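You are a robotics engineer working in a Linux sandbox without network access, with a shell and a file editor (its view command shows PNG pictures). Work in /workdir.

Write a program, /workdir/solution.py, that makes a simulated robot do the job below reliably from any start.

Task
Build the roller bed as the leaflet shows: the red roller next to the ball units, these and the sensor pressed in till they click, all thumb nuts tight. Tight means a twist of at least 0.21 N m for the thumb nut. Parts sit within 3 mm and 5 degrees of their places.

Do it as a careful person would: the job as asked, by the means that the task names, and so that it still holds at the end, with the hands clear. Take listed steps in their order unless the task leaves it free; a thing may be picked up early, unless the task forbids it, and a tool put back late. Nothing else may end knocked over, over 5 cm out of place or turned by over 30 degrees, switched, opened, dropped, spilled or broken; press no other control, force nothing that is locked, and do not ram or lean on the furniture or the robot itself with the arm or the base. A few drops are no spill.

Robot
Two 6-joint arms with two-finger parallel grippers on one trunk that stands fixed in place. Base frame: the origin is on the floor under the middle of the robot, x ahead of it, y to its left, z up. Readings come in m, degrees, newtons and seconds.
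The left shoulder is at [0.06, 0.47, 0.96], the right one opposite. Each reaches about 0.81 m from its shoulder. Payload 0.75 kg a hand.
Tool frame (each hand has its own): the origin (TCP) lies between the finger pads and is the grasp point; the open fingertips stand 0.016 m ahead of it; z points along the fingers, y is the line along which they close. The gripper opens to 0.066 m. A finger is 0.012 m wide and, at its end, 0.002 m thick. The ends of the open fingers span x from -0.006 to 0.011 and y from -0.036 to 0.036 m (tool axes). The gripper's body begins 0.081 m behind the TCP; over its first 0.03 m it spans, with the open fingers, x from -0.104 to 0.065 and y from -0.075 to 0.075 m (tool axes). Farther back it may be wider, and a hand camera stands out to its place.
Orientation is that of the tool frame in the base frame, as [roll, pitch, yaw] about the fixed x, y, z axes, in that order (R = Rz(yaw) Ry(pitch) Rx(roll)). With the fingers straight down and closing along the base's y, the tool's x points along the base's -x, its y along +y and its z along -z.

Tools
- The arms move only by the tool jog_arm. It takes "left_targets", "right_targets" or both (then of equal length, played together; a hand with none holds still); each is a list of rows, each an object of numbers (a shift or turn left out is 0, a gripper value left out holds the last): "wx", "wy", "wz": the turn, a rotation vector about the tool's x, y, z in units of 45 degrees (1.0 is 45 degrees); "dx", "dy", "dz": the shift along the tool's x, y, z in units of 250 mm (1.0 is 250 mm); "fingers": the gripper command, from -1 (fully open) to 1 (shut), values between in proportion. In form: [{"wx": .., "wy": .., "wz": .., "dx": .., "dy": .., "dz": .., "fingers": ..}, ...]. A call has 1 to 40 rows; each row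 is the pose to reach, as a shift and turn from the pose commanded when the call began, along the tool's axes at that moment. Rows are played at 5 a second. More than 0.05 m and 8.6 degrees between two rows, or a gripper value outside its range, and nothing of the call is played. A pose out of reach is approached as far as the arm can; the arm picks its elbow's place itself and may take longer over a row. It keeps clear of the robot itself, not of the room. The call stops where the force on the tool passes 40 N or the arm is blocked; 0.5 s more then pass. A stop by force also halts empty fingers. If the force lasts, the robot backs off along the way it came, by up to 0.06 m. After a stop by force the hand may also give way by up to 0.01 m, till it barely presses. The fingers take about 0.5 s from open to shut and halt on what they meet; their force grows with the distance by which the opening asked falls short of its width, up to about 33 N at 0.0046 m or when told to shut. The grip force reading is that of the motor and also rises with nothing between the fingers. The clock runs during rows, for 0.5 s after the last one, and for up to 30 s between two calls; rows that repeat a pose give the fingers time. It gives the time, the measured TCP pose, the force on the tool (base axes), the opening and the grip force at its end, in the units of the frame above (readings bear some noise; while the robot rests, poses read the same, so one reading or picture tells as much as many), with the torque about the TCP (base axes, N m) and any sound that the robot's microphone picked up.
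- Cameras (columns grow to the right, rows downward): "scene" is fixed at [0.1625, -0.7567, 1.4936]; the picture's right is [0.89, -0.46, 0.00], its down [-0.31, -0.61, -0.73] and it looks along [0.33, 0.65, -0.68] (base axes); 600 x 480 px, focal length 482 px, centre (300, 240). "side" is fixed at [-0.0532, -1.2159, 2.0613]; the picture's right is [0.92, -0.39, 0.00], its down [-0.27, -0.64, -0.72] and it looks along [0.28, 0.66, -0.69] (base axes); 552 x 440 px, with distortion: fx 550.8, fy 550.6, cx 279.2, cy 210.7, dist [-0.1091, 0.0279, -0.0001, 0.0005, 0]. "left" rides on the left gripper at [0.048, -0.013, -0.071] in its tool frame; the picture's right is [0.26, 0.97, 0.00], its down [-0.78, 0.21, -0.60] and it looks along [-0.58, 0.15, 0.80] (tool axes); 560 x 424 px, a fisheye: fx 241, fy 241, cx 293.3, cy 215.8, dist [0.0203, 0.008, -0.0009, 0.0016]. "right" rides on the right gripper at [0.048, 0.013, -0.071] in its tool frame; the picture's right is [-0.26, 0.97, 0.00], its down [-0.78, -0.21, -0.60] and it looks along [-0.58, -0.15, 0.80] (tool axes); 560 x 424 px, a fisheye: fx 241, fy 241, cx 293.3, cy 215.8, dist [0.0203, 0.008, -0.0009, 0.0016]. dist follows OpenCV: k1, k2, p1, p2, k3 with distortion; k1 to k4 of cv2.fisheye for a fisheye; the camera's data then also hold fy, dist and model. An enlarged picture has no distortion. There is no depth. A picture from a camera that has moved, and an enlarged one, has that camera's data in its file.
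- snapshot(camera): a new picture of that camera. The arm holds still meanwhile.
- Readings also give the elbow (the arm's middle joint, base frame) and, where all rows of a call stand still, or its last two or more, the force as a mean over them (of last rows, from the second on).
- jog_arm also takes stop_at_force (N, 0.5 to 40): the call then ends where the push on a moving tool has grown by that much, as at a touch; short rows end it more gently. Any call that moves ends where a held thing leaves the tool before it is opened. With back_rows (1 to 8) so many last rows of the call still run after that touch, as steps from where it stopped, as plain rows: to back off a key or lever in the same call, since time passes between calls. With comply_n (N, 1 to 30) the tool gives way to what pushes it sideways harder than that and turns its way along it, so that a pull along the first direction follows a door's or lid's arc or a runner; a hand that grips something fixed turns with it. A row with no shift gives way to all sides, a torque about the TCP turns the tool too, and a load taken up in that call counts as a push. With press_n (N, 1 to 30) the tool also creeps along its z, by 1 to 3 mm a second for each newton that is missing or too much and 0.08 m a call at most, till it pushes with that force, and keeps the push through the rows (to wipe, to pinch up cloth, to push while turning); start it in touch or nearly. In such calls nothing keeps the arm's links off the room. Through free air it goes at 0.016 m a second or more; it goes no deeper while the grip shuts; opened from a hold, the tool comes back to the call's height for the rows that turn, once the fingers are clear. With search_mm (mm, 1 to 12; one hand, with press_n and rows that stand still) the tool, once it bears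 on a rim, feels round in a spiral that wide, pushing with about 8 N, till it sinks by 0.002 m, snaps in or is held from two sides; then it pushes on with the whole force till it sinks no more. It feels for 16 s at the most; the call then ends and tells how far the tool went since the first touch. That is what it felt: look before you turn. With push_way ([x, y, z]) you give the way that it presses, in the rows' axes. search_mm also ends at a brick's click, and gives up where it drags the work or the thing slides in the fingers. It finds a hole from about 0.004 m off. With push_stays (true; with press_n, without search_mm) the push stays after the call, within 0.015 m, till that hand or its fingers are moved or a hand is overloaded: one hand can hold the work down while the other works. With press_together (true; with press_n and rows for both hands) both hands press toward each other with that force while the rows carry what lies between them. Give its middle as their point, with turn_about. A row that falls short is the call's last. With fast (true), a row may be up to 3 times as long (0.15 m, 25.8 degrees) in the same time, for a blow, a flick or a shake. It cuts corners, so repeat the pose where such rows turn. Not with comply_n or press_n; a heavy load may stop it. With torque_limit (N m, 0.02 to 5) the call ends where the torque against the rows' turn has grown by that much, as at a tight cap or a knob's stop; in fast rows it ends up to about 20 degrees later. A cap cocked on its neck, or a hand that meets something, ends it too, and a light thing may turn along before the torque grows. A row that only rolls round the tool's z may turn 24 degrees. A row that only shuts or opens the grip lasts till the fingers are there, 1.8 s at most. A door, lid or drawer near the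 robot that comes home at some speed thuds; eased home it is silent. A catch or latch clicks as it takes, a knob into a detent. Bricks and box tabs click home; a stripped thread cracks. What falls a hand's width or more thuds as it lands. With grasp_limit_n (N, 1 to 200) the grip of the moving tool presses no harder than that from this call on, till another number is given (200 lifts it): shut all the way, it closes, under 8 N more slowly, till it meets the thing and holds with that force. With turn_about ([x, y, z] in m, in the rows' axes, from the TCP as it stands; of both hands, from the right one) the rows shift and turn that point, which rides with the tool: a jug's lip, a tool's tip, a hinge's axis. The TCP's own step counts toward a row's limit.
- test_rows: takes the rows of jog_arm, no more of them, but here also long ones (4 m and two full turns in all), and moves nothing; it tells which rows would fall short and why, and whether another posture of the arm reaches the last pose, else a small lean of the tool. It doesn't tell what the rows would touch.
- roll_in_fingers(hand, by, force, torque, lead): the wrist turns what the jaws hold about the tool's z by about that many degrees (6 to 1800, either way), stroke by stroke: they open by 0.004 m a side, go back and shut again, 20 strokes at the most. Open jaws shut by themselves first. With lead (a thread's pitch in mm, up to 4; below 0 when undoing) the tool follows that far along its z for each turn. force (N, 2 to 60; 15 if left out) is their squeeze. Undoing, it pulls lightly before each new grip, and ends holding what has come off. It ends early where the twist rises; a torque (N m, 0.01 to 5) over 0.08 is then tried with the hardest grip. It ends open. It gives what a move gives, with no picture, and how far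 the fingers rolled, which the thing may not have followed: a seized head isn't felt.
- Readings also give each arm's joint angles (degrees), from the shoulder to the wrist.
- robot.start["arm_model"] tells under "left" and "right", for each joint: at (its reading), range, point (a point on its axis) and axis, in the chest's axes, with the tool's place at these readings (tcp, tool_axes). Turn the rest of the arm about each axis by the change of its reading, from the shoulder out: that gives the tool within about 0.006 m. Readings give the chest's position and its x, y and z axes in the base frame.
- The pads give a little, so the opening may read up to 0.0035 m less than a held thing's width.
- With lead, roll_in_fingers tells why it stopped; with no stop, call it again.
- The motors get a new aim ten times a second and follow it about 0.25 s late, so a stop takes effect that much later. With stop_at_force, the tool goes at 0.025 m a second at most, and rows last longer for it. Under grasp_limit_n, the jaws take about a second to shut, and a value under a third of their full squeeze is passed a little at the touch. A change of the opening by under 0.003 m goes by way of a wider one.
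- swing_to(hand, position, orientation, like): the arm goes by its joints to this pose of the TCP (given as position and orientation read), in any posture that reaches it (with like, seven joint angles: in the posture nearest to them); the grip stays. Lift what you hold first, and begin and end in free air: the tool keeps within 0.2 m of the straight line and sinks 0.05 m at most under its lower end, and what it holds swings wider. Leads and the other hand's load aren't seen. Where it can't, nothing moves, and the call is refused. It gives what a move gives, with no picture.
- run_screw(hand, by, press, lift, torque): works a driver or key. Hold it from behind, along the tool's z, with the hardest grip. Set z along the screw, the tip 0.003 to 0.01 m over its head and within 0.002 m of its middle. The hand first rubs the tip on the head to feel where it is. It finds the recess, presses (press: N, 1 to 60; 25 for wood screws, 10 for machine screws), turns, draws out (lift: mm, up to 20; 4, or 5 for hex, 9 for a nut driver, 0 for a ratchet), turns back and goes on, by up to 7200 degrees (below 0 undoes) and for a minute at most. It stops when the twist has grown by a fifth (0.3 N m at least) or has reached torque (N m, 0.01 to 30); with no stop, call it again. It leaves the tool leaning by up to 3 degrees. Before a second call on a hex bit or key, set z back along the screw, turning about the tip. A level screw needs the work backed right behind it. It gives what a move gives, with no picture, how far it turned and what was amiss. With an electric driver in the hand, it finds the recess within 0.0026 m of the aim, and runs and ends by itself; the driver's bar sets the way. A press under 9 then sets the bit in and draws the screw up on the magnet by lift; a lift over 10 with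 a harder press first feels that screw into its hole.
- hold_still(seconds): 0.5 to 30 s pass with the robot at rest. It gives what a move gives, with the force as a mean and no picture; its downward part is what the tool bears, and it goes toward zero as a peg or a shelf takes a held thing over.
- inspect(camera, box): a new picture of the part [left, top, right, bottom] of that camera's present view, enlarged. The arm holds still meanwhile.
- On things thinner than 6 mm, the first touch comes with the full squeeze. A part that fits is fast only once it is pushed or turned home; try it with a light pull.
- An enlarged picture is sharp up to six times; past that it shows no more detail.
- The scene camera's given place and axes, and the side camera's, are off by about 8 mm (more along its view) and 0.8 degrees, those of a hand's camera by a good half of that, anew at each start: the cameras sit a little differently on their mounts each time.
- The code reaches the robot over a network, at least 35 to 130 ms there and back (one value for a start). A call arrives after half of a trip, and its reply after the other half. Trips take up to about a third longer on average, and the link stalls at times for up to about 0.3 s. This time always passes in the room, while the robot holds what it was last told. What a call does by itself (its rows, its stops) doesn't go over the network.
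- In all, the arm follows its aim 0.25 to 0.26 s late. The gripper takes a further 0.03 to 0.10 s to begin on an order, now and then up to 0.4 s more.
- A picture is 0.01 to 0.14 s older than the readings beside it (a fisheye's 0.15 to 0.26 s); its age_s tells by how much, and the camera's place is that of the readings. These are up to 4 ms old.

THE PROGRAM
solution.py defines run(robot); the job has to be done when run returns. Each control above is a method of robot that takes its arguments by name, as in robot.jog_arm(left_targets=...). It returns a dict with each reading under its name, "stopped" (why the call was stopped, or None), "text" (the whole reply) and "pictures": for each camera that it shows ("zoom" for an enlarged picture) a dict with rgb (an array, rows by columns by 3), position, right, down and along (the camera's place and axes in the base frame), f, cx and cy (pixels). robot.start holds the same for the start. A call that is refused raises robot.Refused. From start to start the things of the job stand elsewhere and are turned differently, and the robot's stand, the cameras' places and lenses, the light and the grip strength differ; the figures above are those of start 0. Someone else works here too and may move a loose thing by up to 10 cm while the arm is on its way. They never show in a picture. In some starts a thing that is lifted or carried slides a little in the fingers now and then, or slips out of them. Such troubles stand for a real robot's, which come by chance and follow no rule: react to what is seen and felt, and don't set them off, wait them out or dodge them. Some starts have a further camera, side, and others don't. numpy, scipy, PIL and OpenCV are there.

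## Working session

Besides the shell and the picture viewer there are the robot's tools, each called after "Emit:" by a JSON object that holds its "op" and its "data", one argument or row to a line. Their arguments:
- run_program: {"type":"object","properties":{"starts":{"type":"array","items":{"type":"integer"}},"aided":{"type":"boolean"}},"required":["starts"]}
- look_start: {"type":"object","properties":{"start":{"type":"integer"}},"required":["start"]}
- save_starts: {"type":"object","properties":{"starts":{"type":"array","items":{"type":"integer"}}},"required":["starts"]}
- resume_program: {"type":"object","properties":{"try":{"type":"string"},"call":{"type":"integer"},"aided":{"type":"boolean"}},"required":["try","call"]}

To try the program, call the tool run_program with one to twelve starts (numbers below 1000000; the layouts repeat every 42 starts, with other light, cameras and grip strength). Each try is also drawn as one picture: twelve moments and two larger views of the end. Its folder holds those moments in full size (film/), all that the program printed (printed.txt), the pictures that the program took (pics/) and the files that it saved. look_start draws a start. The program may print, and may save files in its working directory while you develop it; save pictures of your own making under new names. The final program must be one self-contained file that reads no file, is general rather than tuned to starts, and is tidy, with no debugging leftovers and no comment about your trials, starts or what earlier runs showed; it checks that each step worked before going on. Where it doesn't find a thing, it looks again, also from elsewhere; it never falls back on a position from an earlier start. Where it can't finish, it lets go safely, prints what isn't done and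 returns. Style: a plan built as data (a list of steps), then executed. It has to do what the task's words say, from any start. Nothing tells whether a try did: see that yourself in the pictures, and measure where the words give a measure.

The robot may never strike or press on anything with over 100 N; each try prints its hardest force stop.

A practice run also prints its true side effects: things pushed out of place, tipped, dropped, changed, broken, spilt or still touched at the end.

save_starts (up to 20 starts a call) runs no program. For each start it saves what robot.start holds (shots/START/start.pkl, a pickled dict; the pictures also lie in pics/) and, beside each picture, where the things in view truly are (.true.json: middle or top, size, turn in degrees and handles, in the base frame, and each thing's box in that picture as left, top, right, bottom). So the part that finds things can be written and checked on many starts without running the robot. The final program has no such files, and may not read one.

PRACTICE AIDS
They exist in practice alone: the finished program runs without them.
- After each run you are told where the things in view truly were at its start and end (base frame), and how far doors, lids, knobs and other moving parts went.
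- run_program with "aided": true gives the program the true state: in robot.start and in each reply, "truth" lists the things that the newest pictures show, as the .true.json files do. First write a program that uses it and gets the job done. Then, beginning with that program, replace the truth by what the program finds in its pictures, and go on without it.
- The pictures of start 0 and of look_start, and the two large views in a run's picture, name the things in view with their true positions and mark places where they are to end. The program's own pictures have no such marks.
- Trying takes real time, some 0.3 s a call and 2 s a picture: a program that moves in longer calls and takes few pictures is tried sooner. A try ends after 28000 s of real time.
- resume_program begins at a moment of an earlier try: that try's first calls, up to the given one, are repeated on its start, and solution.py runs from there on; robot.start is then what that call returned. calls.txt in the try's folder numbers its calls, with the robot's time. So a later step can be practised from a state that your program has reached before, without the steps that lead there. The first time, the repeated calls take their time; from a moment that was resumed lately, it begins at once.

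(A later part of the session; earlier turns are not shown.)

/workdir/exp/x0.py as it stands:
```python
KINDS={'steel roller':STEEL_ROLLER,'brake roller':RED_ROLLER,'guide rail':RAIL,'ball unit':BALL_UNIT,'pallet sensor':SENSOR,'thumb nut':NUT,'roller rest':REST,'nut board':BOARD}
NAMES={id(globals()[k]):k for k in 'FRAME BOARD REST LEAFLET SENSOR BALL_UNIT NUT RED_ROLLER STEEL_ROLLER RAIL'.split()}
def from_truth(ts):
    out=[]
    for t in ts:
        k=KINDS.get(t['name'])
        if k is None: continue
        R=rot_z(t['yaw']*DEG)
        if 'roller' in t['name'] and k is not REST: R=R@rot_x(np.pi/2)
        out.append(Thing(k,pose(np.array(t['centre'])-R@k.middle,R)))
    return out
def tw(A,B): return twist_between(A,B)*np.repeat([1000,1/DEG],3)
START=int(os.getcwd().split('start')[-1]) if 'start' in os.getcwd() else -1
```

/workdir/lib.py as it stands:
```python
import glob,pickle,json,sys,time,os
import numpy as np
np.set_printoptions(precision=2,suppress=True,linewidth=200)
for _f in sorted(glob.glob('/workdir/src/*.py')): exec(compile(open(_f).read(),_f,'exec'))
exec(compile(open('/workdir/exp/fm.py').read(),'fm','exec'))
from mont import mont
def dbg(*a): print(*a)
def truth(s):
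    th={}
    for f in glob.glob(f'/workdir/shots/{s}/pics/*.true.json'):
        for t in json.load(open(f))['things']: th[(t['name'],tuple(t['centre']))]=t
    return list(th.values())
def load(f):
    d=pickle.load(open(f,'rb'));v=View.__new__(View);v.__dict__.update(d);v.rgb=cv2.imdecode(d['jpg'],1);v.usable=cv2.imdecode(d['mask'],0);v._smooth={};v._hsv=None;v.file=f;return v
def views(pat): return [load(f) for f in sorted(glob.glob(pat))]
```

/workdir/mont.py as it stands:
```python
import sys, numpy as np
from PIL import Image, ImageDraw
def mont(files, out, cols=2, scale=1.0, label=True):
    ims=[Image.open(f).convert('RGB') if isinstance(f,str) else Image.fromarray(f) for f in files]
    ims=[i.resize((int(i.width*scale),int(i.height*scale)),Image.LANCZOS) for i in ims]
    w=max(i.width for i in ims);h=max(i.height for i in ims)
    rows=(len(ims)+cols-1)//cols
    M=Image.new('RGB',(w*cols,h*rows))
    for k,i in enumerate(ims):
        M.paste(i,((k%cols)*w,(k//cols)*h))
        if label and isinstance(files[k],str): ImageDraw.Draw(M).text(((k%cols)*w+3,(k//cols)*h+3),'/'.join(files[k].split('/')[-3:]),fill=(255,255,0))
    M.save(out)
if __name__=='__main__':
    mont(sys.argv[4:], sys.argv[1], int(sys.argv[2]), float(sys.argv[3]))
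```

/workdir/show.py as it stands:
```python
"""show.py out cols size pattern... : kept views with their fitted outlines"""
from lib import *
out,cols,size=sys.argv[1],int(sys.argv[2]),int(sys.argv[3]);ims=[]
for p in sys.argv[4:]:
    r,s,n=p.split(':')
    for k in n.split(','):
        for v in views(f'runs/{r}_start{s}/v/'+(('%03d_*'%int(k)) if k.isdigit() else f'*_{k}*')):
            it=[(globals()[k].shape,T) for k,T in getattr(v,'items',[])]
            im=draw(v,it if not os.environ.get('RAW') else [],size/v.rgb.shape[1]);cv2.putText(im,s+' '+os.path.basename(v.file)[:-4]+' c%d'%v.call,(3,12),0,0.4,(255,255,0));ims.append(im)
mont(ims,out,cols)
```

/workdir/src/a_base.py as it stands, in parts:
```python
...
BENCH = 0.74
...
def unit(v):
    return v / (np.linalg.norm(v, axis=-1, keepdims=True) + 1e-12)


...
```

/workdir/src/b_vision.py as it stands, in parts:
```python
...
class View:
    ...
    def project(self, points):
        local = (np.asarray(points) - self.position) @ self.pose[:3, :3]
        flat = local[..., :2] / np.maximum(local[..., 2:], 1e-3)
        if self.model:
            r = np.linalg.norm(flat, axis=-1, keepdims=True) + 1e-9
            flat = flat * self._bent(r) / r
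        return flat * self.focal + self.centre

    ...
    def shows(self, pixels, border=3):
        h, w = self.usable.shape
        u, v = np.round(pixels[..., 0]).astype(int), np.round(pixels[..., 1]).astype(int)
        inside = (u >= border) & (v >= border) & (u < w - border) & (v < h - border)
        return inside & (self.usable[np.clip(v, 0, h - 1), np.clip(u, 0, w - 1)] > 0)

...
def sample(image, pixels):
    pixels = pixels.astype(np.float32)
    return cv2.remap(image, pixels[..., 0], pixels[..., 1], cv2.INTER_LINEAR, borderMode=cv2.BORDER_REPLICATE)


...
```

Emit:
{"op": "run_program", "data": {
  "starts": [85,86,87,88,90,91,92,93],
  "aided": true
}}

```text
start 85: the program ran to its end; ended at 206 s after 102 calls; force stops 0; side effects: none; picture: runs/013_start85/film.png
truly, at the start (base frame, m): steel roller middle [0.625, 0.507, 0.756], turned -43.0 degrees; steel roller middle [0.613, 0.333, 0.761], turned -108.0 degrees; steel roller middle [0.582, 0.238, 0.761], turned -108.0 degrees; steel roller middle [0.566, 0.191, 0.761], turned -108.0 degrees; brake roller middle [0.597, 0.286, 0.761], turned -108.0 degrees; guide rail middle [0.374, 0.029, 0.747], turned -89.0 degrees; guide rail middle [0.449, 0.021, 0.747], turned -85.0 degrees; ball unit middle [0.735, -0.211, 0.755], turned 149.0 degrees; ball unit middle [0.538, -0.43, 0.76], turned -88.0 degrees; pallet sensor middle [0.708, -0.334, 0.753], turned 31.0 degrees; thumb nut middle [0.44, -0.25, 0.749], turned 16.0 degrees; thumb nut middle [0.41, -0.357, 0.754], turned 103.0 degrees; thumb nut middle [0.438, -0.396, 0.764], turned -174.0 degrees; thumb nut middle [0.472, -0.494, 0.749], turned 121.0 degrees; nut board middle [0.501, -0.371, 0.748], turned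 -88.0 degrees; roller rest middle [0.597, 0.286, 0.745], turned -108.0 degrees
truly, at the end (base frame, m): steel roller middle [0.625, 0.507, 0.756], turned -43.0 degrees; steel roller middle [0.613, 0.333, 0.761], turned -108.0 degrees; steel roller middle [0.582, 0.238, 0.761], turned -108.0 degrees; steel roller middle [0.566, 0.191, 0.761], turned -108.0 degrees; brake roller middle [0.597, 0.286, 0.761], turned -108.0 degrees; guide rail middle [0.374, 0.029, 0.747], turned -89.0 degrees; guide rail middle [0.449, 0.021, 0.747], turned -85.0 degrees; ball unit middle [0.735, -0.211, 0.755], turned 149.0 degrees; ball unit middle [0.538, -0.43, 0.76], turned -88.0 degrees; pallet sensor middle [0.708, -0.334, 0.753], turned 31.0 degrees; thumb nut middle [0.44, -0.25, 0.749], turned 16.0 degrees; thumb nut middle [0.41, -0.357, 0.754], turned 103.0 degrees; thumb nut middle [0.438, -0.396, 0.764], turned -174.0 degrees; thumb nut middle [0.472, -0.494, 0.749], turned 121.0 degrees; roller rest middle [0.597, 0.286, 0.745], turned -108.0 degrees; nut board middle [0.501, -0.371, 0.748], turned -88.0 degrees

start 86: the program ran to its end; ended at 238 s after 110 calls; force stops 0; side effects: none; picture: runs/013_start86/film.png
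truly, at the start (base frame, m): steel roller middle [0.44, 0.407, 0.756], turned -127.0 degrees; steel roller middle [0.449, 0.246, 0.761], turned -85.0 degrees; steel roller middle [0.458, 0.147, 0.761], turned -85.0 degrees; steel roller middle [0.352, 0.08, 0.758], turned 93.0 degrees; brake roller middle [0.453, 0.197, 0.761], turned -85.0 degrees; guide rail middle [0.285, -0.148, 0.747], turned -91.0 degrees; guide rail middle [0.342, -0.213, 0.747], turned 84.0 degrees; ball unit middle [0.509, -0.368, 0.76], turned -76.0 degrees; ball unit middle [0.375, -0.491, 0.755], turned -30.0 degrees; pallet sensor middle [0.524, -0.426, 0.758], turned -76.0 degrees; thumb nut middle [0.279, -0.37, 0.749], turned 26.0 degrees; thumb nut middle [0.3, -0.448, 0.749], turned -105.0 degrees; thumb nut middle [0.507, -0.491, 0.764], turned -44.0 degrees; thumb nut middle [0.393, -0.545, 0.749], turned 60.0 degrees; nut board middle [0.49, -0.435, 0.748], turned -76.0 degrees; roller rest middle [0.453, 0.197, 0.745], turned -85.0 degrees
truly, at the end (base frame, m): steel roller middle [0.44, 0.407, 0.756], turned -127.0 degrees; steel roller middle [0.449, 0.246, 0.761], turned -85.0 degrees; steel roller middle [0.458, 0.147, 0.761], turned -85.0 degrees; steel roller middle [0.352, 0.08, 0.758], turned 93.0 degrees; brake roller middle [0.453, 0.197, 0.761], turned -85.0 degrees; guide rail middle [0.285, -0.148, 0.747], turned -91.0 degrees; guide rail middle [0.342, -0.213, 0.747], turned 84.0 degrees; ball unit middle [0.509, -0.368, 0.76], turned -76.0 degrees; ball unit middle [0.375, -0.491, 0.755], turned -30.0 degrees; pallet sensor middle [0.524, -0.426, 0.758], turned -76.0 degrees; thumb nut middle [0.279, -0.37, 0.749], turned 26.0 degrees; thumb nut middle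 [0.3, -0.448, 0.749], turned -105.0 degrees; thumb nut middle [0.507, -0.491, 0.764], turned -44.0 degrees; thumb nut middle [0.393, -0.545, 0.749], turned 60.0 degrees; roller rest middle [0.453, 0.197, 0.745], turned -85.0 degrees; nut board middle [0.49, -0.435, 0.748], turned -76.0 degrees

start 87: the program ran to its end; ended at 210 s after 106 calls; force stops 0; side effects: none; picture: runs/013_start87/film.png
truly, at the start (base frame, m): steel roller middle [0.467, 0.677, 0.756], turned -104.0 degrees; steel roller middle [0.463, 0.496, 0.761], turned -99.0 degrees; steel roller middle [0.447, 0.397, 0.761], turned -99.0 degrees; steel roller middle [0.439, 0.348, 0.761], turned -99.0 degrees; brake roller middle [0.293, 0.369, 0.756], turned -150.0 degrees; guide rail middle [0.26, 0.085, 0.747], turned -89.0 degrees; guide rail middle [0.336, 0.108, 0.747], turned 76.0 degrees; ball unit middle [0.516, -0.188, 0.76], turned -93.0 degrees; ball unit middle [0.582, -0.354, 0.755], turned -45.0 degrees; pallet sensor middle [0.513, -0.248, 0.758], turned -93.0 degrees; thumb nut middle [0.418, -0.175, 0.764], turned -94.0 degrees; thumb nut middle [0.32, -0.254, 0.749], turned -47.0 degrees; thumb nut middle [0.482, -0.306, 0.764], turned -39.0 degrees; thumb nut middle [0.465, -0.362, 0.752], turned -120.0 degrees; roller rest middle [0.455, 0.446, 0.745], turned -99.0 degrees; nut board middle [0.478, -0.246, 0.748], turned -93.0 degrees
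truly, at the end (base frame, m): steel roller middle [0.467, 0.677, 0.756], turned -104.0 degrees; steel roller middle [0.463, 0.496, 0.761], turned -99.0 degrees; steel roller middle [0.447, 0.397, 0.761], turned -99.0 degrees; steel roller middle [0.439, 0.348, 0.761], turned -99.0 degrees; brake roller middle [0.293, 0.369, 0.756], turned -150.0 degrees; guide rail middle [0.26, 0.085, 0.747], turned -89.0 degrees; guide rail middle [0.336, 0.108, 0.747], turned 76.0 degrees; ball unit middle [0.516, -0.188, 0.76], turned -93.0 degrees; ball unit middle [0.582, -0.354, 0.755], turned -45.0 degrees; pallet sensor middle [0.513, -0.248, 0.758], turned -93.0 degrees; thumb nut middle [0.418, -0.175, 0.764], turned -94.0 degrees; thumb nut middle [0.32, -0.254, 0.749], turned -47.0 degrees; thumb nut middle [0.482, -0.306, 0.764], turned -39.0 degrees; thumb nut middle [0.465, -0.362, 0.752], turned -120.0 degrees; roller rest middle [0.455, 0.446, 0.745], turned -99.0 degrees; nut board middle [0.478, -0.246, 0.748], turned -93.0 degrees

start 88: the program ran to its end; ended at 210 s after 106 calls; force stops 0; side effects: none; picture: runs/013_start88/film.png
truly, at the start (base frame, m): steel roller middle [0.474, 0.572, 0.756], turned 44.0 degrees; steel roller middle [0.544, 0.412, 0.761], turned -111.0 degrees; steel roller middle [0.509, 0.318, 0.761], turned -111.0 degrees; steel roller middle [0.492, 0.271, 0.761], turned -111.0 degrees; brake roller middle [0.527, 0.365, 0.761], turned -111.0 degrees; guide rail middle [0.322, 0.071, 0.747], turned -94.0 degrees; guide rail middle [0.412, 0.041, 0.747], turned 89.0 degrees; ball unit middle [0.57, -0.179, 0.755], turned -103.0 degrees; ball unit middle [0.529, -0.413, 0.76], turned -125.0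 degrees; pallet sensor middle [0.659, -0.254, 0.749], turned 142.0 degrees; thumb nut middle [0.366, -0.172, 0.749], turned 14.0 degrees; thumb nut middle [0.529, -0.258, 0.764], turned -172.0 degrees; thumb nut middle [0.535, -0.328, 0.764], turned 64.0 degrees; thumb nut middle [0.393, -0.357, 0.749], turned -180.0 degrees; nut board middle [0.535, -0.344, 0.748], turned -125.0 degrees
truly, at the end (base frame, m): steel roller middle [0.474, 0.572, 0.756], turned 44.0 degrees; steel roller middle [0.544, 0.412, 0.761], turned -111.0 degrees; steel roller middle [0.509, 0.318, 0.761], turned -111.0 degrees; steel roller middle [0.492, 0.271, 0.761], turned -111.0 degrees; brake roller middle [0.527, 0.365, 0.761], turned -111.0 degrees; guide rail middle [0.322, 0.071, 0.747], turned -94.0 degrees; guide rail middle [0.412, 0.041, 0.747], turned 89.0 degrees; ball unit middle [0.57, -0.179, 0.755], turned -103.0 degrees; ball unit middle [0.529, -0.413, 0.76], turned -125.0 degrees; pallet sensor middle [0.659, -0.254, 0.749], turned 142.0 degrees; thumb nut middle [0.366, -0.172, 0.749], turned 14.0 degrees; thumb nut middle [0.529, -0.258, 0.764], turned -172.0 degrees; thumb nut middle [0.535, -0.328, 0.764], turned 64.0 degrees; thumb nut middle [0.393, -0.357, 0.749], turned -180.0 degrees; roller rest middle [0.527, 0.365, 0.745], turned -111.0 degrees; nut board middle [0.535, -0.344, 0.748], turned -125.0 degrees

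start 90: the program ran to its end; ended at 226 s after 110 calls; force stops 0; side effects: none; picture: runs/013_start90/film.png
truly, at the start (base frame, m): steel roller middle [0.541, 0.564, 0.756], turned -68.0 degrees; steel roller middle [0.622, 0.401, 0.761], turned -100.0 degrees; steel roller middle [0.42, 0.324, 0.756], turned -2.0 degrees; steel roller middle [0.594, 0.253, 0.761], turned -100.0 degrees; brake roller middle [0.613, 0.351, 0.761], turned -100.0 degrees; guide rail middle [0.385, -0.185, 0.747], turned -88.0 degrees; guide rail middle [0.438, 0.028, 0.747], turned -93.0 degrees; ball unit middle [0.595, -0.22, 0.76], turned -89.0 degrees; ball unit middle [0.596, -0.34, 0.76], turned -89.0 degrees; pallet sensor middle [0.595, -0.28, 0.758], turned -89.0 degrees; thumb nut middle [0.428, -0.18, 0.749], turned 48.0 degrees; thumb nut middle [0.424, -0.264, 0.749], turned 83.0 degrees; thumb nut middle [0.467, -0.336, 0.754], turned -76.0 degrees; thumb nut middle [0.538, -0.435, 0.749], turned 79.0 degrees; nut board middle [0.56, -0.281, 0.748], turned -89.0 degrees
truly, at the end (base frame, m): steel roller middle [0.541, 0.564, 0.756], turned -68.0 degrees; steel roller middle [0.622, 0.401, 0.761], turned -100.0 degrees; steel roller middle [0.42, 0.324, 0.756], turned -2.0 degrees; steel roller middle [0.594, 0.253, 0.761], turned -100.0 degrees; brake roller middle [0.613, 0.351, 0.761], turned -100.0 degrees; guide rail middle [0.385, -0.185, 0.747], turned -88.0 degrees; guide rail middle [0.438, 0.028, 0.747], turned -93.0 degrees; ball unit middle [0.595, -0.22, 0.76], turned -89.0 degrees; ball unit middle [0.596, -0.34, 0.76], turned -89.0 degrees; pallet sensor middle [0.595, -0.28, 0.758], turned -89.0 degrees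; thumb nut middle [0.428, -0.18, 0.749], turned 48.0 degrees; thumb nut middle [0.424, -0.264, 0.749], turned 83.0 degrees; thumb nut middle [0.467, -0.336, 0.754], turned -76.0 degrees; thumb nut middle [0.538, -0.435, 0.749], turned 79.0 degrees; roller rest middle [0.613, 0.351, 0.745], turned -100.0 degrees; nut board middle [0.56, -0.281, 0.748], turned -89.0 degrees

start 91: the program ran to its end; ended at 219 s after 106 calls; force stops 0; side effects: none; picture: runs/013_start91/film.png
truly, at the start (base frame, m): steel roller middle [0.463, 0.409, 0.761], turned -91.0 degrees; steel roller middle [0.462, 0.359, 0.761], turned -91.0 degrees; steel roller middle [0.46, 0.259, 0.761], turned -91.0 degrees; steel roller middle [0.433, 0.1, 0.762], turned 33.0 degrees; brake roller middle [0.461, 0.309, 0.761], turned -91.0 degrees; guide rail middle [0.216, -0.134, 0.747], turned -88.0 degrees; guide rail middle [0.283, -0.078, 0.747], turned 85.0 degrees; ball unit middle [0.54, -0.24, 0.755], turned -58.0 degrees; ball unit middle [0.41, -0.428, 0.76], turned -89.0 degrees; pallet sensor middle [0.563, -0.285, 0.753], turned 44.0 degrees; thumb nut middle [0.302, -0.255, 0.752], turned 144.0 degrees; thumb nut middle [0.289, -0.315, 0.749], turned -58.0 degrees; thumb nut middle [0.367, -0.39, 0.764], turned 112.0 degrees; thumb nut middle [0.287, -0.423, 0.754], turned -76.0 degrees; nut board middle [0.374, -0.368, 0.748], turned -89.0 degrees; roller rest middle [0.461, 0.309, 0.745], turned -91.0 degrees
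truly, at the end (base frame, m): steel roller middle [0.463, 0.409, 0.761], turned -91.0 degrees; steel roller middle [0.462, 0.359, 0.761], turned -91.0 degrees; steel roller middle [0.46, 0.259, 0.761], turned -91.0 degrees; steel roller middle [0.433, 0.1, 0.762], turned 33.0 degrees; brake roller middle [0.461, 0.309, 0.761], turned -91.0 degrees; guide rail middle [0.216, -0.134, 0.747], turned -88.0 degrees; guide rail middle [0.283, -0.078, 0.747], turned 85.0 degrees; ball unit middle [0.54, -0.24, 0.755], turned -58.0 degrees; ball unit middle [0.41, -0.428, 0.76], turned -89.0 degrees; pallet sensor middle [0.563, -0.285, 0.753], turned 44.0 degrees; thumb nut middle [0.302, -0.255, 0.752], turned 144.0 degrees; thumb nut middle [0.289, -0.315, 0.749], turned -58.0 degrees; thumb nut middle [0.367, -0.39, 0.764], turned 112.0 degrees; thumb nut middle [0.287, -0.423, 0.754], turned -76.0 degrees; roller rest middle [0.461, 0.309, 0.745], turned -91.0 degrees; leaflet middle [0.666, 0.105, 0.873], turned -89.0 degrees

start 92: the program ran to its end; ended at 202 s after 102 calls; force stops 0; side effects: none; picture: runs/013_start92/film.png
truly, at the start (base frame, m): steel roller middle [0.422, 0.51, 0.756], turned 143.0 degrees; steel roller middle [0.546, 0.328, 0.761], turned -96.0 degrees; steel roller middle [0.535, 0.229, 0.761], turned -96.0 degrees; steel roller middle [0.529, 0.179, 0.761], turned -96.0 degrees; brake roller middle [0.541, 0.279, 0.761], turned -96.0 degrees; guide rail middle [0.269, 0.138, 0.747], turned 91.0 degrees; guide rail middle [0.339, -0.03, 0.747], turned -85.0 degrees; ball unit middle [0.617, -0.25, 0.755], turned 12.0 degrees; ball unit middle [0.535, -0.365, 0.755], turned 64.0 degrees; pallet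 sensor middle [0.502, -0.363, 0.749], turned -84.0 degrees; thumb nut middle [0.472, -0.233, 0.754], turned -175.0 degrees; thumb nut middle [0.388, -0.353, 0.764], turned 112.0 degrees; thumb nut middle [0.341, -0.407, 0.764], turned -177.0 degrees; thumb nut middle [0.386, -0.513, 0.749], turned 52.0 degrees; nut board middle [0.398, -0.386, 0.748], turned -87.0 degrees
truly, at the end (base frame, m): steel roller middle [0.422, 0.51, 0.756], turned 143.0 degrees; steel roller middle [0.546, 0.328, 0.761], turned -96.0 degrees; steel roller middle [0.535, 0.229, 0.761], turned -96.0 degrees; steel roller middle [0.529, 0.179, 0.761], turned -96.0 degrees; brake roller middle [0.541, 0.279, 0.761], turned -96.0 degrees; guide rail middle [0.269, 0.138, 0.747], turned 91.0 degrees; guide rail middle [0.339, -0.03, 0.747], turned -85.0 degrees; ball unit middle [0.617, -0.25, 0.755], turned 12.0 degrees; ball unit middle [0.535, -0.365, 0.755], turned 64.0 degrees; pallet sensor middle [0.502, -0.363, 0.749], turned -84.0 degrees; thumb nut middle [0.472, -0.233, 0.754], turned -175.0 degrees; thumb nut middle [0.388, -0.353, 0.764], turned 112.0 degrees; thumb nut middle [0.341, -0.407, 0.764], turned -177.0 degrees; thumb nut middle [0.386, -0.513, 0.749], turned 52.0 degrees; roller rest middle [0.541, 0.279, 0.745], turned -96.0 degrees; nut board middle [0.398, -0.386, 0.748], turned -87.0 degrees

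start 93: the program ran to its end; ended at 237 s after 114 calls; force stops 0; side effects: none; picture: runs/013_start93/film.png
truly, at the start (base frame, m): steel roller middle [0.452, 0.406, 0.756], turned 81.0 degrees; steel roller middle [0.435, 0.305, 0.761], turned -90.0 degrees; steel roller middle [0.378, 0.204, 0.761], turned 89.0 degrees; steel roller middle [0.453, 0.116, 0.756], turned 89.0 degrees; brake roller middle [0.435, 0.255, 0.761], turned -90.0 degrees; guide rail middle [0.277, -0.045, 0.747], turned 98.0 degrees; guide rail middle [0.342, -0.073, 0.747], turned -92.0 degrees; ball unit middle [0.635, -0.276, 0.755], turned 32.0 degrees; ball unit middle [0.619, -0.466, 0.755], turned -176.0 degrees; pallet sensor middle [0.566, -0.341, 0.753], turned -56.0 degrees; thumb nut middle [0.375, -0.27, 0.749], turned 79.0 degrees; thumb nut middle [0.36, -0.414, 0.764], turned -84.0 degrees; thumb nut middle [0.475, -0.399, 0.754], turned -65.0 degrees; thumb nut middle [0.418, -0.59, 0.749], turned 34.0 degrees; roller rest middle [0.435, 0.255, 0.745], turned -90.0 degrees; nut board middle [0.398, -0.437, 0.748], turned -84.0 degrees
truly, at the end (base frame, m): steel roller middle [0.452, 0.406, 0.756], turned 81.0 degrees; steel roller middle [0.435, 0.305, 0.761], turned -90.0 degrees; steel roller middle [0.378, 0.204, 0.761], turned 89.0 degrees; steel roller middle [0.453, 0.116, 0.756], turned 89.0 degrees; brake roller middle [0.435, 0.255, 0.761], turned -90.0 degrees; guide rail middle [0.277, -0.045, 0.747], turned 98.0 degrees; guide rail middle [0.342, -0.073, 0.747], turned -92.0 degrees; ball unit middle [0.635, -0.276, 0.755], turned 32.0 degrees; ball unit middle [0.619, -0.466, 0.755], turned -176.0 degrees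; pallet sensor middle [0.566, -0.341, 0.753], turned -56.0 degrees; thumb nut middle [0.375, -0.27, 0.749], turned 79.0 degrees; thumb nut middle [0.36, -0.414, 0.764], turned -84.0 degrees; thumb nut middle [0.475, -0.399, 0.754], turned -65.0 degrees; thumb nut middle [0.418, -0.59, 0.749], turned 34.0 degrees; roller rest middle [0.435, 0.255, 0.745], turned -90.0 degrees; nut board middle [0.398, -0.437, 0.748], turned -84.0 degrees
```

Emit:
{"op": "run_program", "data": {
  "starts": [136,138,139,140,143,145],
  "aided": true
}}

```text
start 136: the program ran to its end; ended at 204 s after 106 calls; force stops 0; side effects: none; picture: runs/014_start136/film.png
truly, at the start (base frame, m): steel roller middle [0.572, 0.469, 0.756], turned -95.0 degrees; steel roller middle [0.526, 0.279, 0.761], turned -85.0 degrees; steel roller middle [0.534, 0.179, 0.761], turned -85.0 degrees; steel roller middle [0.538, 0.129, 0.761], turned -85.0 degrees; brake roller middle [0.53, 0.229, 0.761], turned -85.0 degrees; guide rail middle [0.381, -0.086, 0.747], turned -90.0 degrees; guide rail middle [0.429, -0.062, 0.747], turned -90.0 degrees; ball unit middle [0.607, -0.287, 0.752], turned -10.0 degrees; ball unit middle [0.643, -0.488, 0.76], turned -75.0 degrees; pallet sensor middle [0.628, -0.43, 0.758], turned -75.0 degrees; thumb nut middle [0.393, -0.304, 0.749], turned 171.0 degrees; thumb nut middle [0.589, -0.386, 0.764], turned 114.0 degrees; thumb nut middle [0.504, -0.467, 0.749], turned 179.0 degrees; thumb nut middle [0.405, -0.451, 0.749], turned 111.0 degrees; roller rest middle [0.53, 0.229, 0.745], turned -85.0 degrees; nut board middle [0.594, -0.439, 0.748], turned -75.0 degrees
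truly, at the end (base frame, m): steel roller middle [0.572, 0.469, 0.756], turned -95.0 degrees; steel roller middle [0.526, 0.279, 0.761], turned -85.0 degrees; steel roller middle [0.534, 0.179, 0.761], turned -85.0 degrees; steel roller middle [0.538, 0.129, 0.761], turned -85.0 degrees; brake roller middle [0.53, 0.229, 0.761], turned -85.0 degrees; guide rail middle [0.381, -0.086, 0.747], turned -90.0 degrees; guide rail middle [0.429, -0.062, 0.747], turned -90.0 degrees; ball unit middle [0.607, -0.287, 0.752], turned -10.0 degrees; ball unit middle [0.643, -0.488, 0.76], turned -75.0 degrees; pallet sensor middle [0.628, -0.43, 0.758], turned -75.0 degrees; thumb nut middle [0.393, -0.304, 0.749], turned 171.0 degrees; thumb nut middle [0.589, -0.386, 0.764], turned 114.0 degrees; thumb nut middle [0.504, -0.467, 0.749], turned 179.0 degrees; thumb nut middle [0.405, -0.451, 0.749], turned 111.0 degrees; roller rest middle [0.53, 0.229, 0.745], turned -85.0 degrees; nut board middle [0.594, -0.439, 0.748], turned -75.0 degrees

start 138: the program ran to its end; ended at 207 s after 102 calls; force stops 0; side effects: none; picture: runs/014_start138/film.png
truly, at the start (base frame, m): steel roller middle [0.471, 0.48, 0.761], turned -97.0 degrees; steel roller middle [0.465, 0.431, 0.761], turned -97.0 degrees; steel roller middle [0.452, 0.331, 0.761], turned -97.0 degrees; steel roller middle [0.47, 0.143, 0.762], turned 38.0 degrees; brake roller middle [0.458, 0.381, 0.761], turned -97.0 degrees; guide rail middle [0.289, 0.0, 0.747], turned 93.0 degrees; guide rail middle [0.356, 0.039, 0.747], turned -85.0 degrees; ball unit middle [0.568, -0.232, 0.755], turned 172.0 degrees; ball unit middle [0.576, -0.455, 0.755], turned -159.0 degrees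; pallet sensor middle [0.657, -0.305, 0.753], turned 21.0 degrees; thumb nut middle [0.375, -0.21, 0.764], turned -82.0 degrees; thumb nut middle [0.438, -0.284, 0.764], turned -169.0 degrees; thumb nut middle [0.317, -0.383, 0.749], turned -21.0 degrees; thumb nut middle [0.361, -0.458, 0.749], turned -108.0 degrees; nut board middle [0.42, -0.286, 0.748], turned -82.0 degrees; roller rest middle [0.458, 0.381, 0.745], turned -97.0 degrees
truly, at the end (base frame, m): steel roller middle [0.471, 0.48, 0.761], turned -97.0 degrees; steel roller middle [0.465, 0.431, 0.761], turned -97.0 degrees; steel roller middle [0.452, 0.331, 0.761], turned -97.0 degrees; steel roller middle [0.47, 0.143, 0.762], turned 38.0 degrees; brake roller middle [0.458, 0.381, 0.761], turned -97.0 degrees; guide rail middle [0.289, 0.0, 0.747], turned 93.0 degrees; guide rail middle [0.356, 0.039, 0.747], turned -85.0 degrees; ball unit middle [0.568, -0.232, 0.755], turned 172.0 degrees; ball unit middle [0.576, -0.455, 0.755], turned -159.0 degrees; pallet sensor middle [0.657, -0.305, 0.753], turned 21.0 degrees; thumb nut middle [0.375, -0.21, 0.764], turned -82.0 degrees; thumb nut middle [0.438, -0.284, 0.764], turned -169.0 degrees; thumb nut middle [0.317, -0.383, 0.749], turned -21.0 degrees; thumb nut middle [0.361, -0.458, 0.749], turned -108.0 degrees; roller rest middle [0.458, 0.381, 0.745], turned -97.0 degrees; nut board middle [0.42, -0.286, 0.748], turned -82.0 degrees

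start 139: the program ran to its end; ended at 197 s after 102 calls; force stops 0; side effects: none; picture: runs/014_start139/film.png
truly, at the start (base frame, m): steel roller middle [0.436, 0.492, 0.759], turned -172.0 degrees; steel roller middle [0.459, 0.386, 0.761], turned -71.0 degrees; steel roller middle [0.491, 0.291, 0.761], turned -71.0 degrees; steel roller middle [0.507, 0.244, 0.761], turned -71.0 degrees; brake roller middle [0.475, 0.339, 0.761], turned -71.0 degrees; guide rail middle [0.274, 0.023, 0.747], turned -97.0 degrees; guide rail middle [0.342, -0.029, 0.747], turned -86.0 degrees; ball unit middle [0.462, -0.223, 0.755], turned -42.0 degrees; ball unit middle [0.544, -0.46, 0.76], turned -124.0 degrees; pallet sensor middle [0.578, -0.411, 0.758], turned -124.0 degrees; thumb nut middle [0.37, -0.18, 0.756], turned 99.0 degrees; thumb nut middle [0.331, -0.247, 0.749], turned 150.0 degrees; thumb nut middle [0.323, -0.324, 0.749], turned 168.0 degrees; thumb nut middle [0.312, -0.394, 0.749], turned -165.0 degrees; roller rest middle [0.475, 0.339, 0.745], turned -71.0 degrees; leaflet middle [0.703, 0.026, 0.873], turned -92.0 degrees
truly, at the end (base frame, m): steel roller middle [0.436, 0.492, 0.759], turned -172.0 degrees; steel roller middle [0.459, 0.386, 0.761], turned -71.0 degrees; steel roller middle [0.491, 0.291, 0.761], turned -71.0 degrees; steel roller middle [0.507, 0.244, 0.761], turned -71.0 degrees; brake roller middle [0.475, 0.339, 0.761], turned -71.0 degrees; guide rail middle [0.274, 0.023, 0.747], turned -97.0 degrees; guide rail middle [0.342, -0.029, 0.747], turned -86.0 degrees; ball unit middle [0.462, -0.223, 0.755], turned -42.0 degrees; ball unit middle [0.544, -0.46, 0.76], turned -124.0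 degrees; pallet sensor middle [0.578, -0.411, 0.758], turned -124.0 degrees; thumb nut middle [0.37, -0.18, 0.756], turned 99.0 degrees; thumb nut middle [0.331, -0.247, 0.749], turned 150.0 degrees; thumb nut middle [0.323, -0.324, 0.749], turned 168.0 degrees; thumb nut middle [0.312, -0.394, 0.749], turned -165.0 degrees; roller rest middle [0.475, 0.339, 0.745], turned -71.0 degrees; nut board middle [0.549, -0.391, 0.748], turned -124.0 degrees

start 140: the program ran to its end; ended at 197 s after 102 calls; force stops 0; side effects: none; picture: runs/014_start140/film.png
truly, at the start (base frame, m): steel roller middle [0.629, 0.522, 0.758], turned 33.0 degrees; steel roller middle [0.596, 0.428, 0.761], turned -117.0 degrees; steel roller middle [0.551, 0.339, 0.761], turned -117.0 degrees; steel roller middle [0.528, 0.294, 0.761], turned -117.0 degrees; brake roller middle [0.574, 0.383, 0.761], turned -117.0 degrees; guide rail middle [0.382, -0.042, 0.747], turned 88.0 degrees; guide rail middle [0.463, 0.024, 0.747], turned -93.0 degrees; ball unit middle [0.665, -0.272, 0.76], turned -102.0 degrees; ball unit middle [0.593, -0.466, 0.752], turned 96.0 degrees; pallet sensor middle [0.653, -0.331, 0.758], turned -102.0 degrees; thumb nut middle [0.39, -0.227, 0.749], turned -75.0 degrees; thumb nut middle [0.546, -0.269, 0.752], turned -81.0 degrees; thumb nut middle [0.391, -0.307, 0.749], turned 49.0 degrees; thumb nut middle [0.413, -0.426, 0.749], turned -106.0 degrees; roller rest middle [0.574, 0.383, 0.745], turned -117.0 degrees; nut board middle [0.618, -0.324, 0.748], turned -102.0 degrees
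truly, at the end (base frame, m): steel roller middle [0.629, 0.522, 0.758], turned 33.0 degrees; steel roller middle [0.596, 0.428, 0.761], turned -117.0 degrees; steel roller middle [0.551, 0.339, 0.761], turned -117.0 degrees; steel roller middle [0.528, 0.294, 0.761], turned -117.0 degrees; brake roller middle [0.574, 0.383, 0.761], turned -117.0 degrees; guide rail middle [0.382, -0.042, 0.747], turned 88.0 degrees; guide rail middle [0.463, 0.024, 0.747], turned -93.0 degrees; ball unit middle [0.665, -0.272, 0.76], turned -102.0 degrees; ball unit middle [0.593, -0.466, 0.752], turned 96.0 degrees; pallet sensor middle [0.653, -0.331, 0.758], turned -102.0 degrees; thumb nut middle [0.39, -0.227, 0.749], turned -75.0 degrees; thumb nut middle [0.546, -0.269, 0.752], turned -81.0 degrees; thumb nut middle [0.391, -0.307, 0.749], turned 49.0 degrees; thumb nut middle [0.413, -0.426, 0.749], turned -106.0 degrees; roller rest middle [0.574, 0.383, 0.745], turned -117.0 degrees; shims bin middle [0.963, 0.48, 1.103], turned -90.0 degrees

start 143: the program ran to its end; ended at 224 s after 110 calls; force stops 0; side effects: none; picture: runs/014_start143/film.png
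truly, at the start (base frame, m): steel roller middle [0.461, 0.442, 0.756], turned 116.0 degrees; steel roller middle [0.44, 0.293, 0.761], turned -88.0 degrees; steel roller middle [0.444, 0.193, 0.761], turned -88.0 degrees; steel roller middle [0.445, 0.143, 0.761], turned -88.0 degrees; brake roller middle [0.442, 0.243, 0.761], turned -88.0 degrees; guide rail middle [0.322, -0.205, 0.747], turned 93.0 degrees; guide rail middle [0.371, -0.094, 0.747], turned -91.0 degrees; ball unit middle [0.654, -0.32, 0.755], turned 113.0 degrees; ball unit middle [0.673, -0.456, 0.755], turned -66.0 degrees; pallet sensor middle [0.496, -0.389, 0.758], turned -86.0 degrees; thumb nut middle [0.46, -0.27, 0.749], turned 25.0 degrees; thumb nut middle [0.354, -0.378, 0.749], turned 75.0 degrees; thumb nut middle [0.357, -0.448, 0.749], turned 49.0 degrees; thumb nut middle [0.485, -0.529, 0.749], turned -160.0 degrees; nut board middle [0.461, -0.392, 0.748], turned -86.0 degrees; roller rest middle [0.442, 0.243, 0.745], turned -88.0 degrees
truly, at the end (base frame, m): steel roller middle [0.461, 0.442, 0.756], turned 116.0 degrees; steel roller middle [0.44, 0.293, 0.761], turned -88.0 degrees; steel roller middle [0.444, 0.193, 0.761], turned -88.0 degrees; steel roller middle [0.445, 0.143, 0.761], turned -88.0 degrees; brake roller middle [0.442, 0.243, 0.761], turned -88.0 degrees; guide rail middle [0.322, -0.205, 0.747], turned 93.0 degrees; guide rail middle [0.371, -0.094, 0.747], turned -91.0 degrees; ball unit middle [0.654, -0.32, 0.755], turned 113.0 degrees; ball unit middle [0.673, -0.456, 0.755], turned -66.0 degrees; pallet sensor middle [0.496, -0.389, 0.758], turned -86.0 degrees; thumb nut middle [0.46, -0.27, 0.749], turned 25.0 degrees; thumb nut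 middle [0.354, -0.378, 0.749], turned 75.0 degrees; thumb nut middle [0.357, -0.448, 0.749], turned 49.0 degrees; thumb nut middle [0.485, -0.529, 0.749], turned -160.0 degrees; roller rest middle [0.442, 0.243, 0.745], turned -88.0 degrees; nut board middle [0.461, -0.392, 0.748], turned -86.0 degrees

start 145: the program ran to its end; ended at 209 s after 102 calls; force stops 0; side effects: none; picture: runs/014_start145/film.png
truly, at the start (base frame, m): steel roller middle [0.406, 0.426, 0.756], turned 109.0 degrees; steel roller middle [0.463, 0.295, 0.761], turned -96.0 degrees; steel roller middle [0.452, 0.195, 0.761], turned -96.0 degrees; steel roller middle [0.472, 0.083, 0.762], turned 132.0 degrees; brake roller middle [0.458, 0.245, 0.761], turned -96.0 degrees; guide rail middle [0.263, -0.055, 0.747], turned -90.0 degrees; guide rail middle [0.326, -0.085, 0.747], turned -98.0 degrees; ball unit middle [0.498, -0.33, 0.76], turned -88.0 degrees; ball unit middle [0.628, -0.536, 0.755], turned -78.0 degrees; pallet sensor middle [0.501, -0.39, 0.758], turned -88.0 degrees; thumb nut middle [0.413, -0.294, 0.764], turned 28.0 degrees; thumb nut middle [0.339, -0.4, 0.749], turned 169.0 degrees; thumb nut middle [0.479, -0.432, 0.764], turned -12.0 degrees; thumb nut middle [0.368, -0.567, 0.749], turned 21.0 degrees; nut board middle [0.466, -0.391, 0.748], turned -88.0 degrees; roller rest middle [0.458, 0.245, 0.745], turned -96.0 degrees
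truly, at the end (base frame, m): steel roller middle [0.406, 0.426, 0.756], turned 109.0 degrees; steel roller middle [0.463, 0.295, 0.761], turned -96.0 degrees; steel roller middle [0.452, 0.195, 0.761], turned -96.0 degrees; steel roller middle [0.472, 0.083, 0.762], turned 132.0 degrees; brake roller middle [0.458, 0.245, 0.761], turned -96.0 degrees; guide rail middle [0.263, -0.055, 0.747], turned -90.0 degrees; guide rail middle [0.326, -0.085, 0.747], turned -98.0 degrees; ball unit middle [0.498, -0.33, 0.76], turned -88.0 degrees; ball unit middle [0.628, -0.536, 0.755], turned -78.0 degrees; pallet sensor middle [0.501, -0.39, 0.758], turned -88.0 degrees; thumb nut middle [0.413, -0.294, 0.764], turned 28.0 degrees; thumb nut middle [0.339, -0.4, 0.749], turned 169.0 degrees; thumb nut middle [0.479, -0.432, 0.764], turned -12.0 degrees; thumb nut middle [0.368, -0.567, 0.749], turned 21.0 degrees; roller rest middle [0.458, 0.245, 0.745], turned -96.0 degrees; nut board middle [0.466, -0.391, 0.748], turned -88.0 degrees
```

```bash
cd /workdir && for s in 85 86 87 88 90 91 92 93; do echo $s; ./lg 013 $s "sight|fingers" | cut -c1-200; done; ./py show.py tmp/t.png 6 320 013:91:tile
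```

```text
85
[7 10 2] first 0.7084860801696777 1203 [574.7 -38.99 736.15]
[40 85 7] calibrated left [-1.34 0.46 -0.18 4.11 -0.65 -5.31] [576.2 -28.41 737.48] [2 0 0 2 1 0 0 1 1 0 1 1 7 3 1 2 1 1 1]
[40 85 7] calibrated right [-0.07 0.1 0.17 0.52 -0.83 -0.24] [576.2 -28.41 737.48] [2 0 0 2 1 0 0 1 1 0 1 1 7 3 1 2 1 1 1]
86
[7 10 2] first 0.7363858819007874 1183 [484.97 -123.72 732.87]
[40 95 7] calibrated left [-1.08 0.05 0.47 3.64 0.35 1.34] [470.46 -128.08 739.6] [4 2 4 2 2 2 2 1 1 1 5 6 1 2 2 1 3]
[40 95 7] calibrated right [0.25 0.1 -0.25 0.13 1.51 -2.7] [470.46 -128.08 739.6] [4 2 4 2 2 2 2 1 1 1 5 6 1 2 2 1 3]
87
[7 10 2] first 0.6736655831336975 1046 [475.47 80.37 741.77]
[40 83 7] calibrated left [0.23 0.33 -0.64 -1.64 -0.47 -3.49] [476.72 66.27 739.6] [1 2 1 2 0 7 9 0 1 1 1 1 1 1 2 3 1 1 2]
[40 83 7] calibrated right [-0.45 0.17 -0.2 -0.38 1.31 2.03] [476.72 66.27 739.6] [1 2 1 2 0 7 9 0 1 1 1 1 1 1 2 3 1 1 2]
88
[7 10 2] first 0.7084667086601257 1149 [511.28 26.65 739.8]
[40 84 7] calibrated left [0.38 -0.13 -0.01 -1.71 0.12 -1.98] [524.19 17.92 739.82] [1 2 1 1 1 1 1 1 1 5 1 1 1 1 1 0 0 5 2]
[40 84 7] calibrated right [1.08 0.05 0.26 -3.43 -0.34 -2.52] [524.19 17.92 739.82] [1 2 1 1 1 1 1 1 1 5 1 1 1 1 1 0 0 5 2]
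90
[7 10 2] first 0.7509484887123108 953 [577.88 19.14 739.16]
[40 86 7] calibrated left [1.31 -0.16 0.24 -2.89 0.88 0.29] [575.03 21.71 738.68] [1 1 0 1 1 1 1 1 0 1 0 1 1 1 5 1 1 2 2]
[40 86 7] calibrated right [-0.15 0.3 -0.36 0.76 -0.04 1.11] [575.03 21.71 738.68] [1 1 0 1 1 1 1 1 0 1 0 1 1 1 5 1 1 2 2]
91
[7 10 2] first 0.729978084564209 1088 [430.27 -35.15 738.3]
[40 88 7] calibrated left [1.78 -0.19 0.09 -4.38 0.28 1.71] [426.09 -30.83 740.01] [1 1 3 2 1 2 1 1 1 1 2 1 4 1 3 2 8 2 10]
[40 88 7] calibrated right [-0.32 -0.08 0.06 0.62 -0.09 -1.32] [426.09 -30.83 740.01] [1 1 3 2 1 2 1 1 1 1 2 1 4 1 3 2 8 2 10]
92
[7 10 2] first 0.7576969265937805 1169 [481.52 -34.33 738.45]
[40 88 7] calibrated left [-0.6 -0.06 -0.02 0.78 -0.8 0.9] [475.83 -30.7 739.59] [1 0 6 2 10 2 8 1 1 1 1 1 3 2 2 2 1 5 2]
[40 88 7] calibrated right [-0.65 -0.2 0.4 1.2 -0.3 0.48] [475.83 -30.7 739.59] [1 0 6 2 10 2 8 1 1 1 1 1 3 2 2 2 1 5 2]
93
[7 10 2] first 0.7622364163398743 1210 [484.43 -77.74 738.81]
[40 90 7] calibrated left [-0.96 -0.07 0.2 3.1 1.29 0.78] [470.12 -76.88 740.18] [2 1 3 4 1 1 1 1 1 1 0 0 8 6 1 3 1 2 1]
[40 90 7] calibrated right [0.04 0.1 -0.37 1 1.33 -2.48] [470.12 -76.88 740.18] [2 1 3 4 1 1 1 1 1 1 0 0 8 6 1 3 1 2 1]
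```

View /workdir/tmp/t.png

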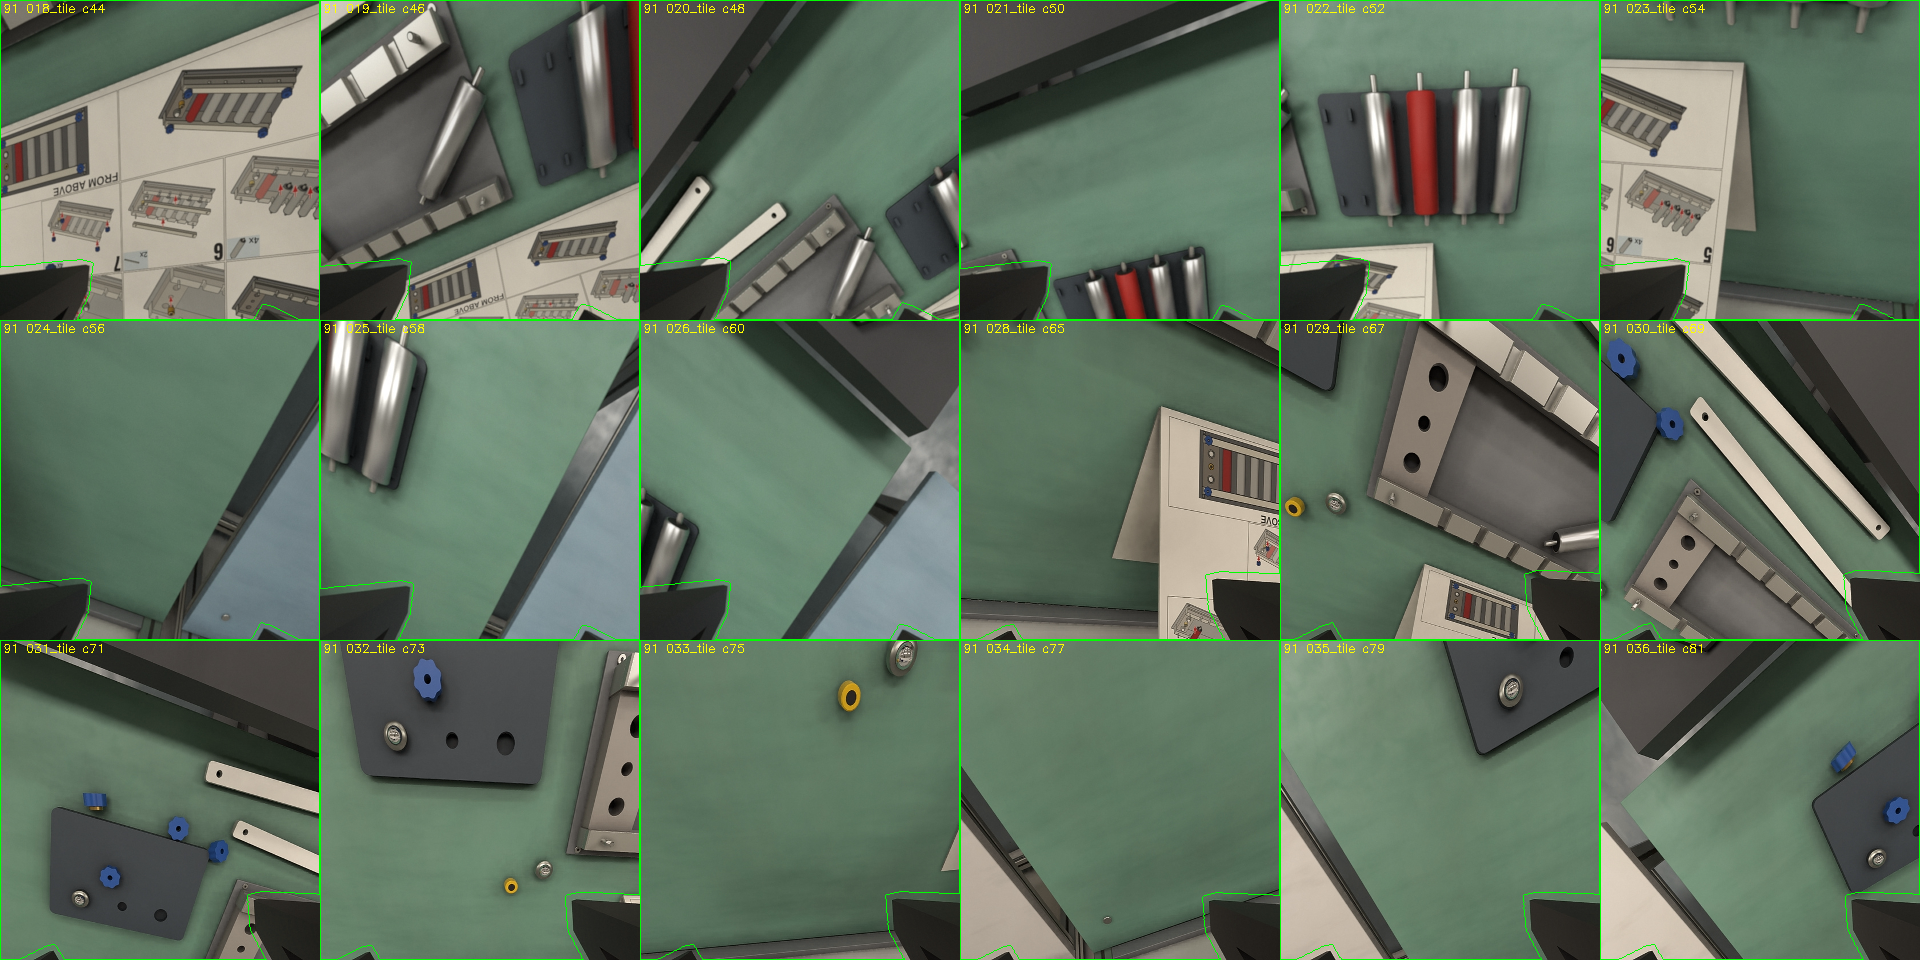

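```bash
cd /workdir && cat > exp/ds.py <<'E'
from lib import *
exec(open('/workdir/exp/x0.py').read())
DS=[d for d in sorted(glob.glob('/workdir/runs/01[34]_start*'))]
def num(d): return int(d.split('start')[-1])
def all_truth(vs):
    th={}
    for v in vs:
        for t in v.truth: th[(t['name'],tuple(np.round(t['centre'],2)))]=t
    return list(th.values())
E
cat > exp/m1.py <<'E'
exec(open('exp/ds.py').read())
ims=[]
X,Y=np.meshgrid(np.arange(0.85,0.15,-0.0017),np.arange(0.8,-0.8,-0.0017),indexing='ij');P=np.stack([X,Y,0*X+BENCH+0.012],-1)
for d in DS[int(sys.argv[1]):][:6]:
    best=np.zeros(X.shape);im=np.zeros(X.shape+(3,),np.uint8)
    for v in views(d+'/v/*tile*'):
        px=v.project(P);w=v.shows(px)*unit(v.position-P)[...,2];b=w>best;im[b]=sample(v.rgb,px)[b];best=np.maximum(best,w)
    cv2.putText(im,str(num(d)),(3,14),0,0.5,(255,255,0));ims.append(im)
print(v.rgb.shape,v.focal,v.centre,v.truth[0])
mont(ims,'tmp/t.png',2)
E
./py exp/m1.py 0
```

```text
(560, 560, 3) [469.8 469.8] [283.6 594.1] {'name': 'steel roller', 'centre': [0.463, 0.409, 0.761], 'size': [0.031, 0.152, 0.031], 'yaw': -91.0, 'tilt': 0, 'foot_top_z': [0.745, 0.776]}
```

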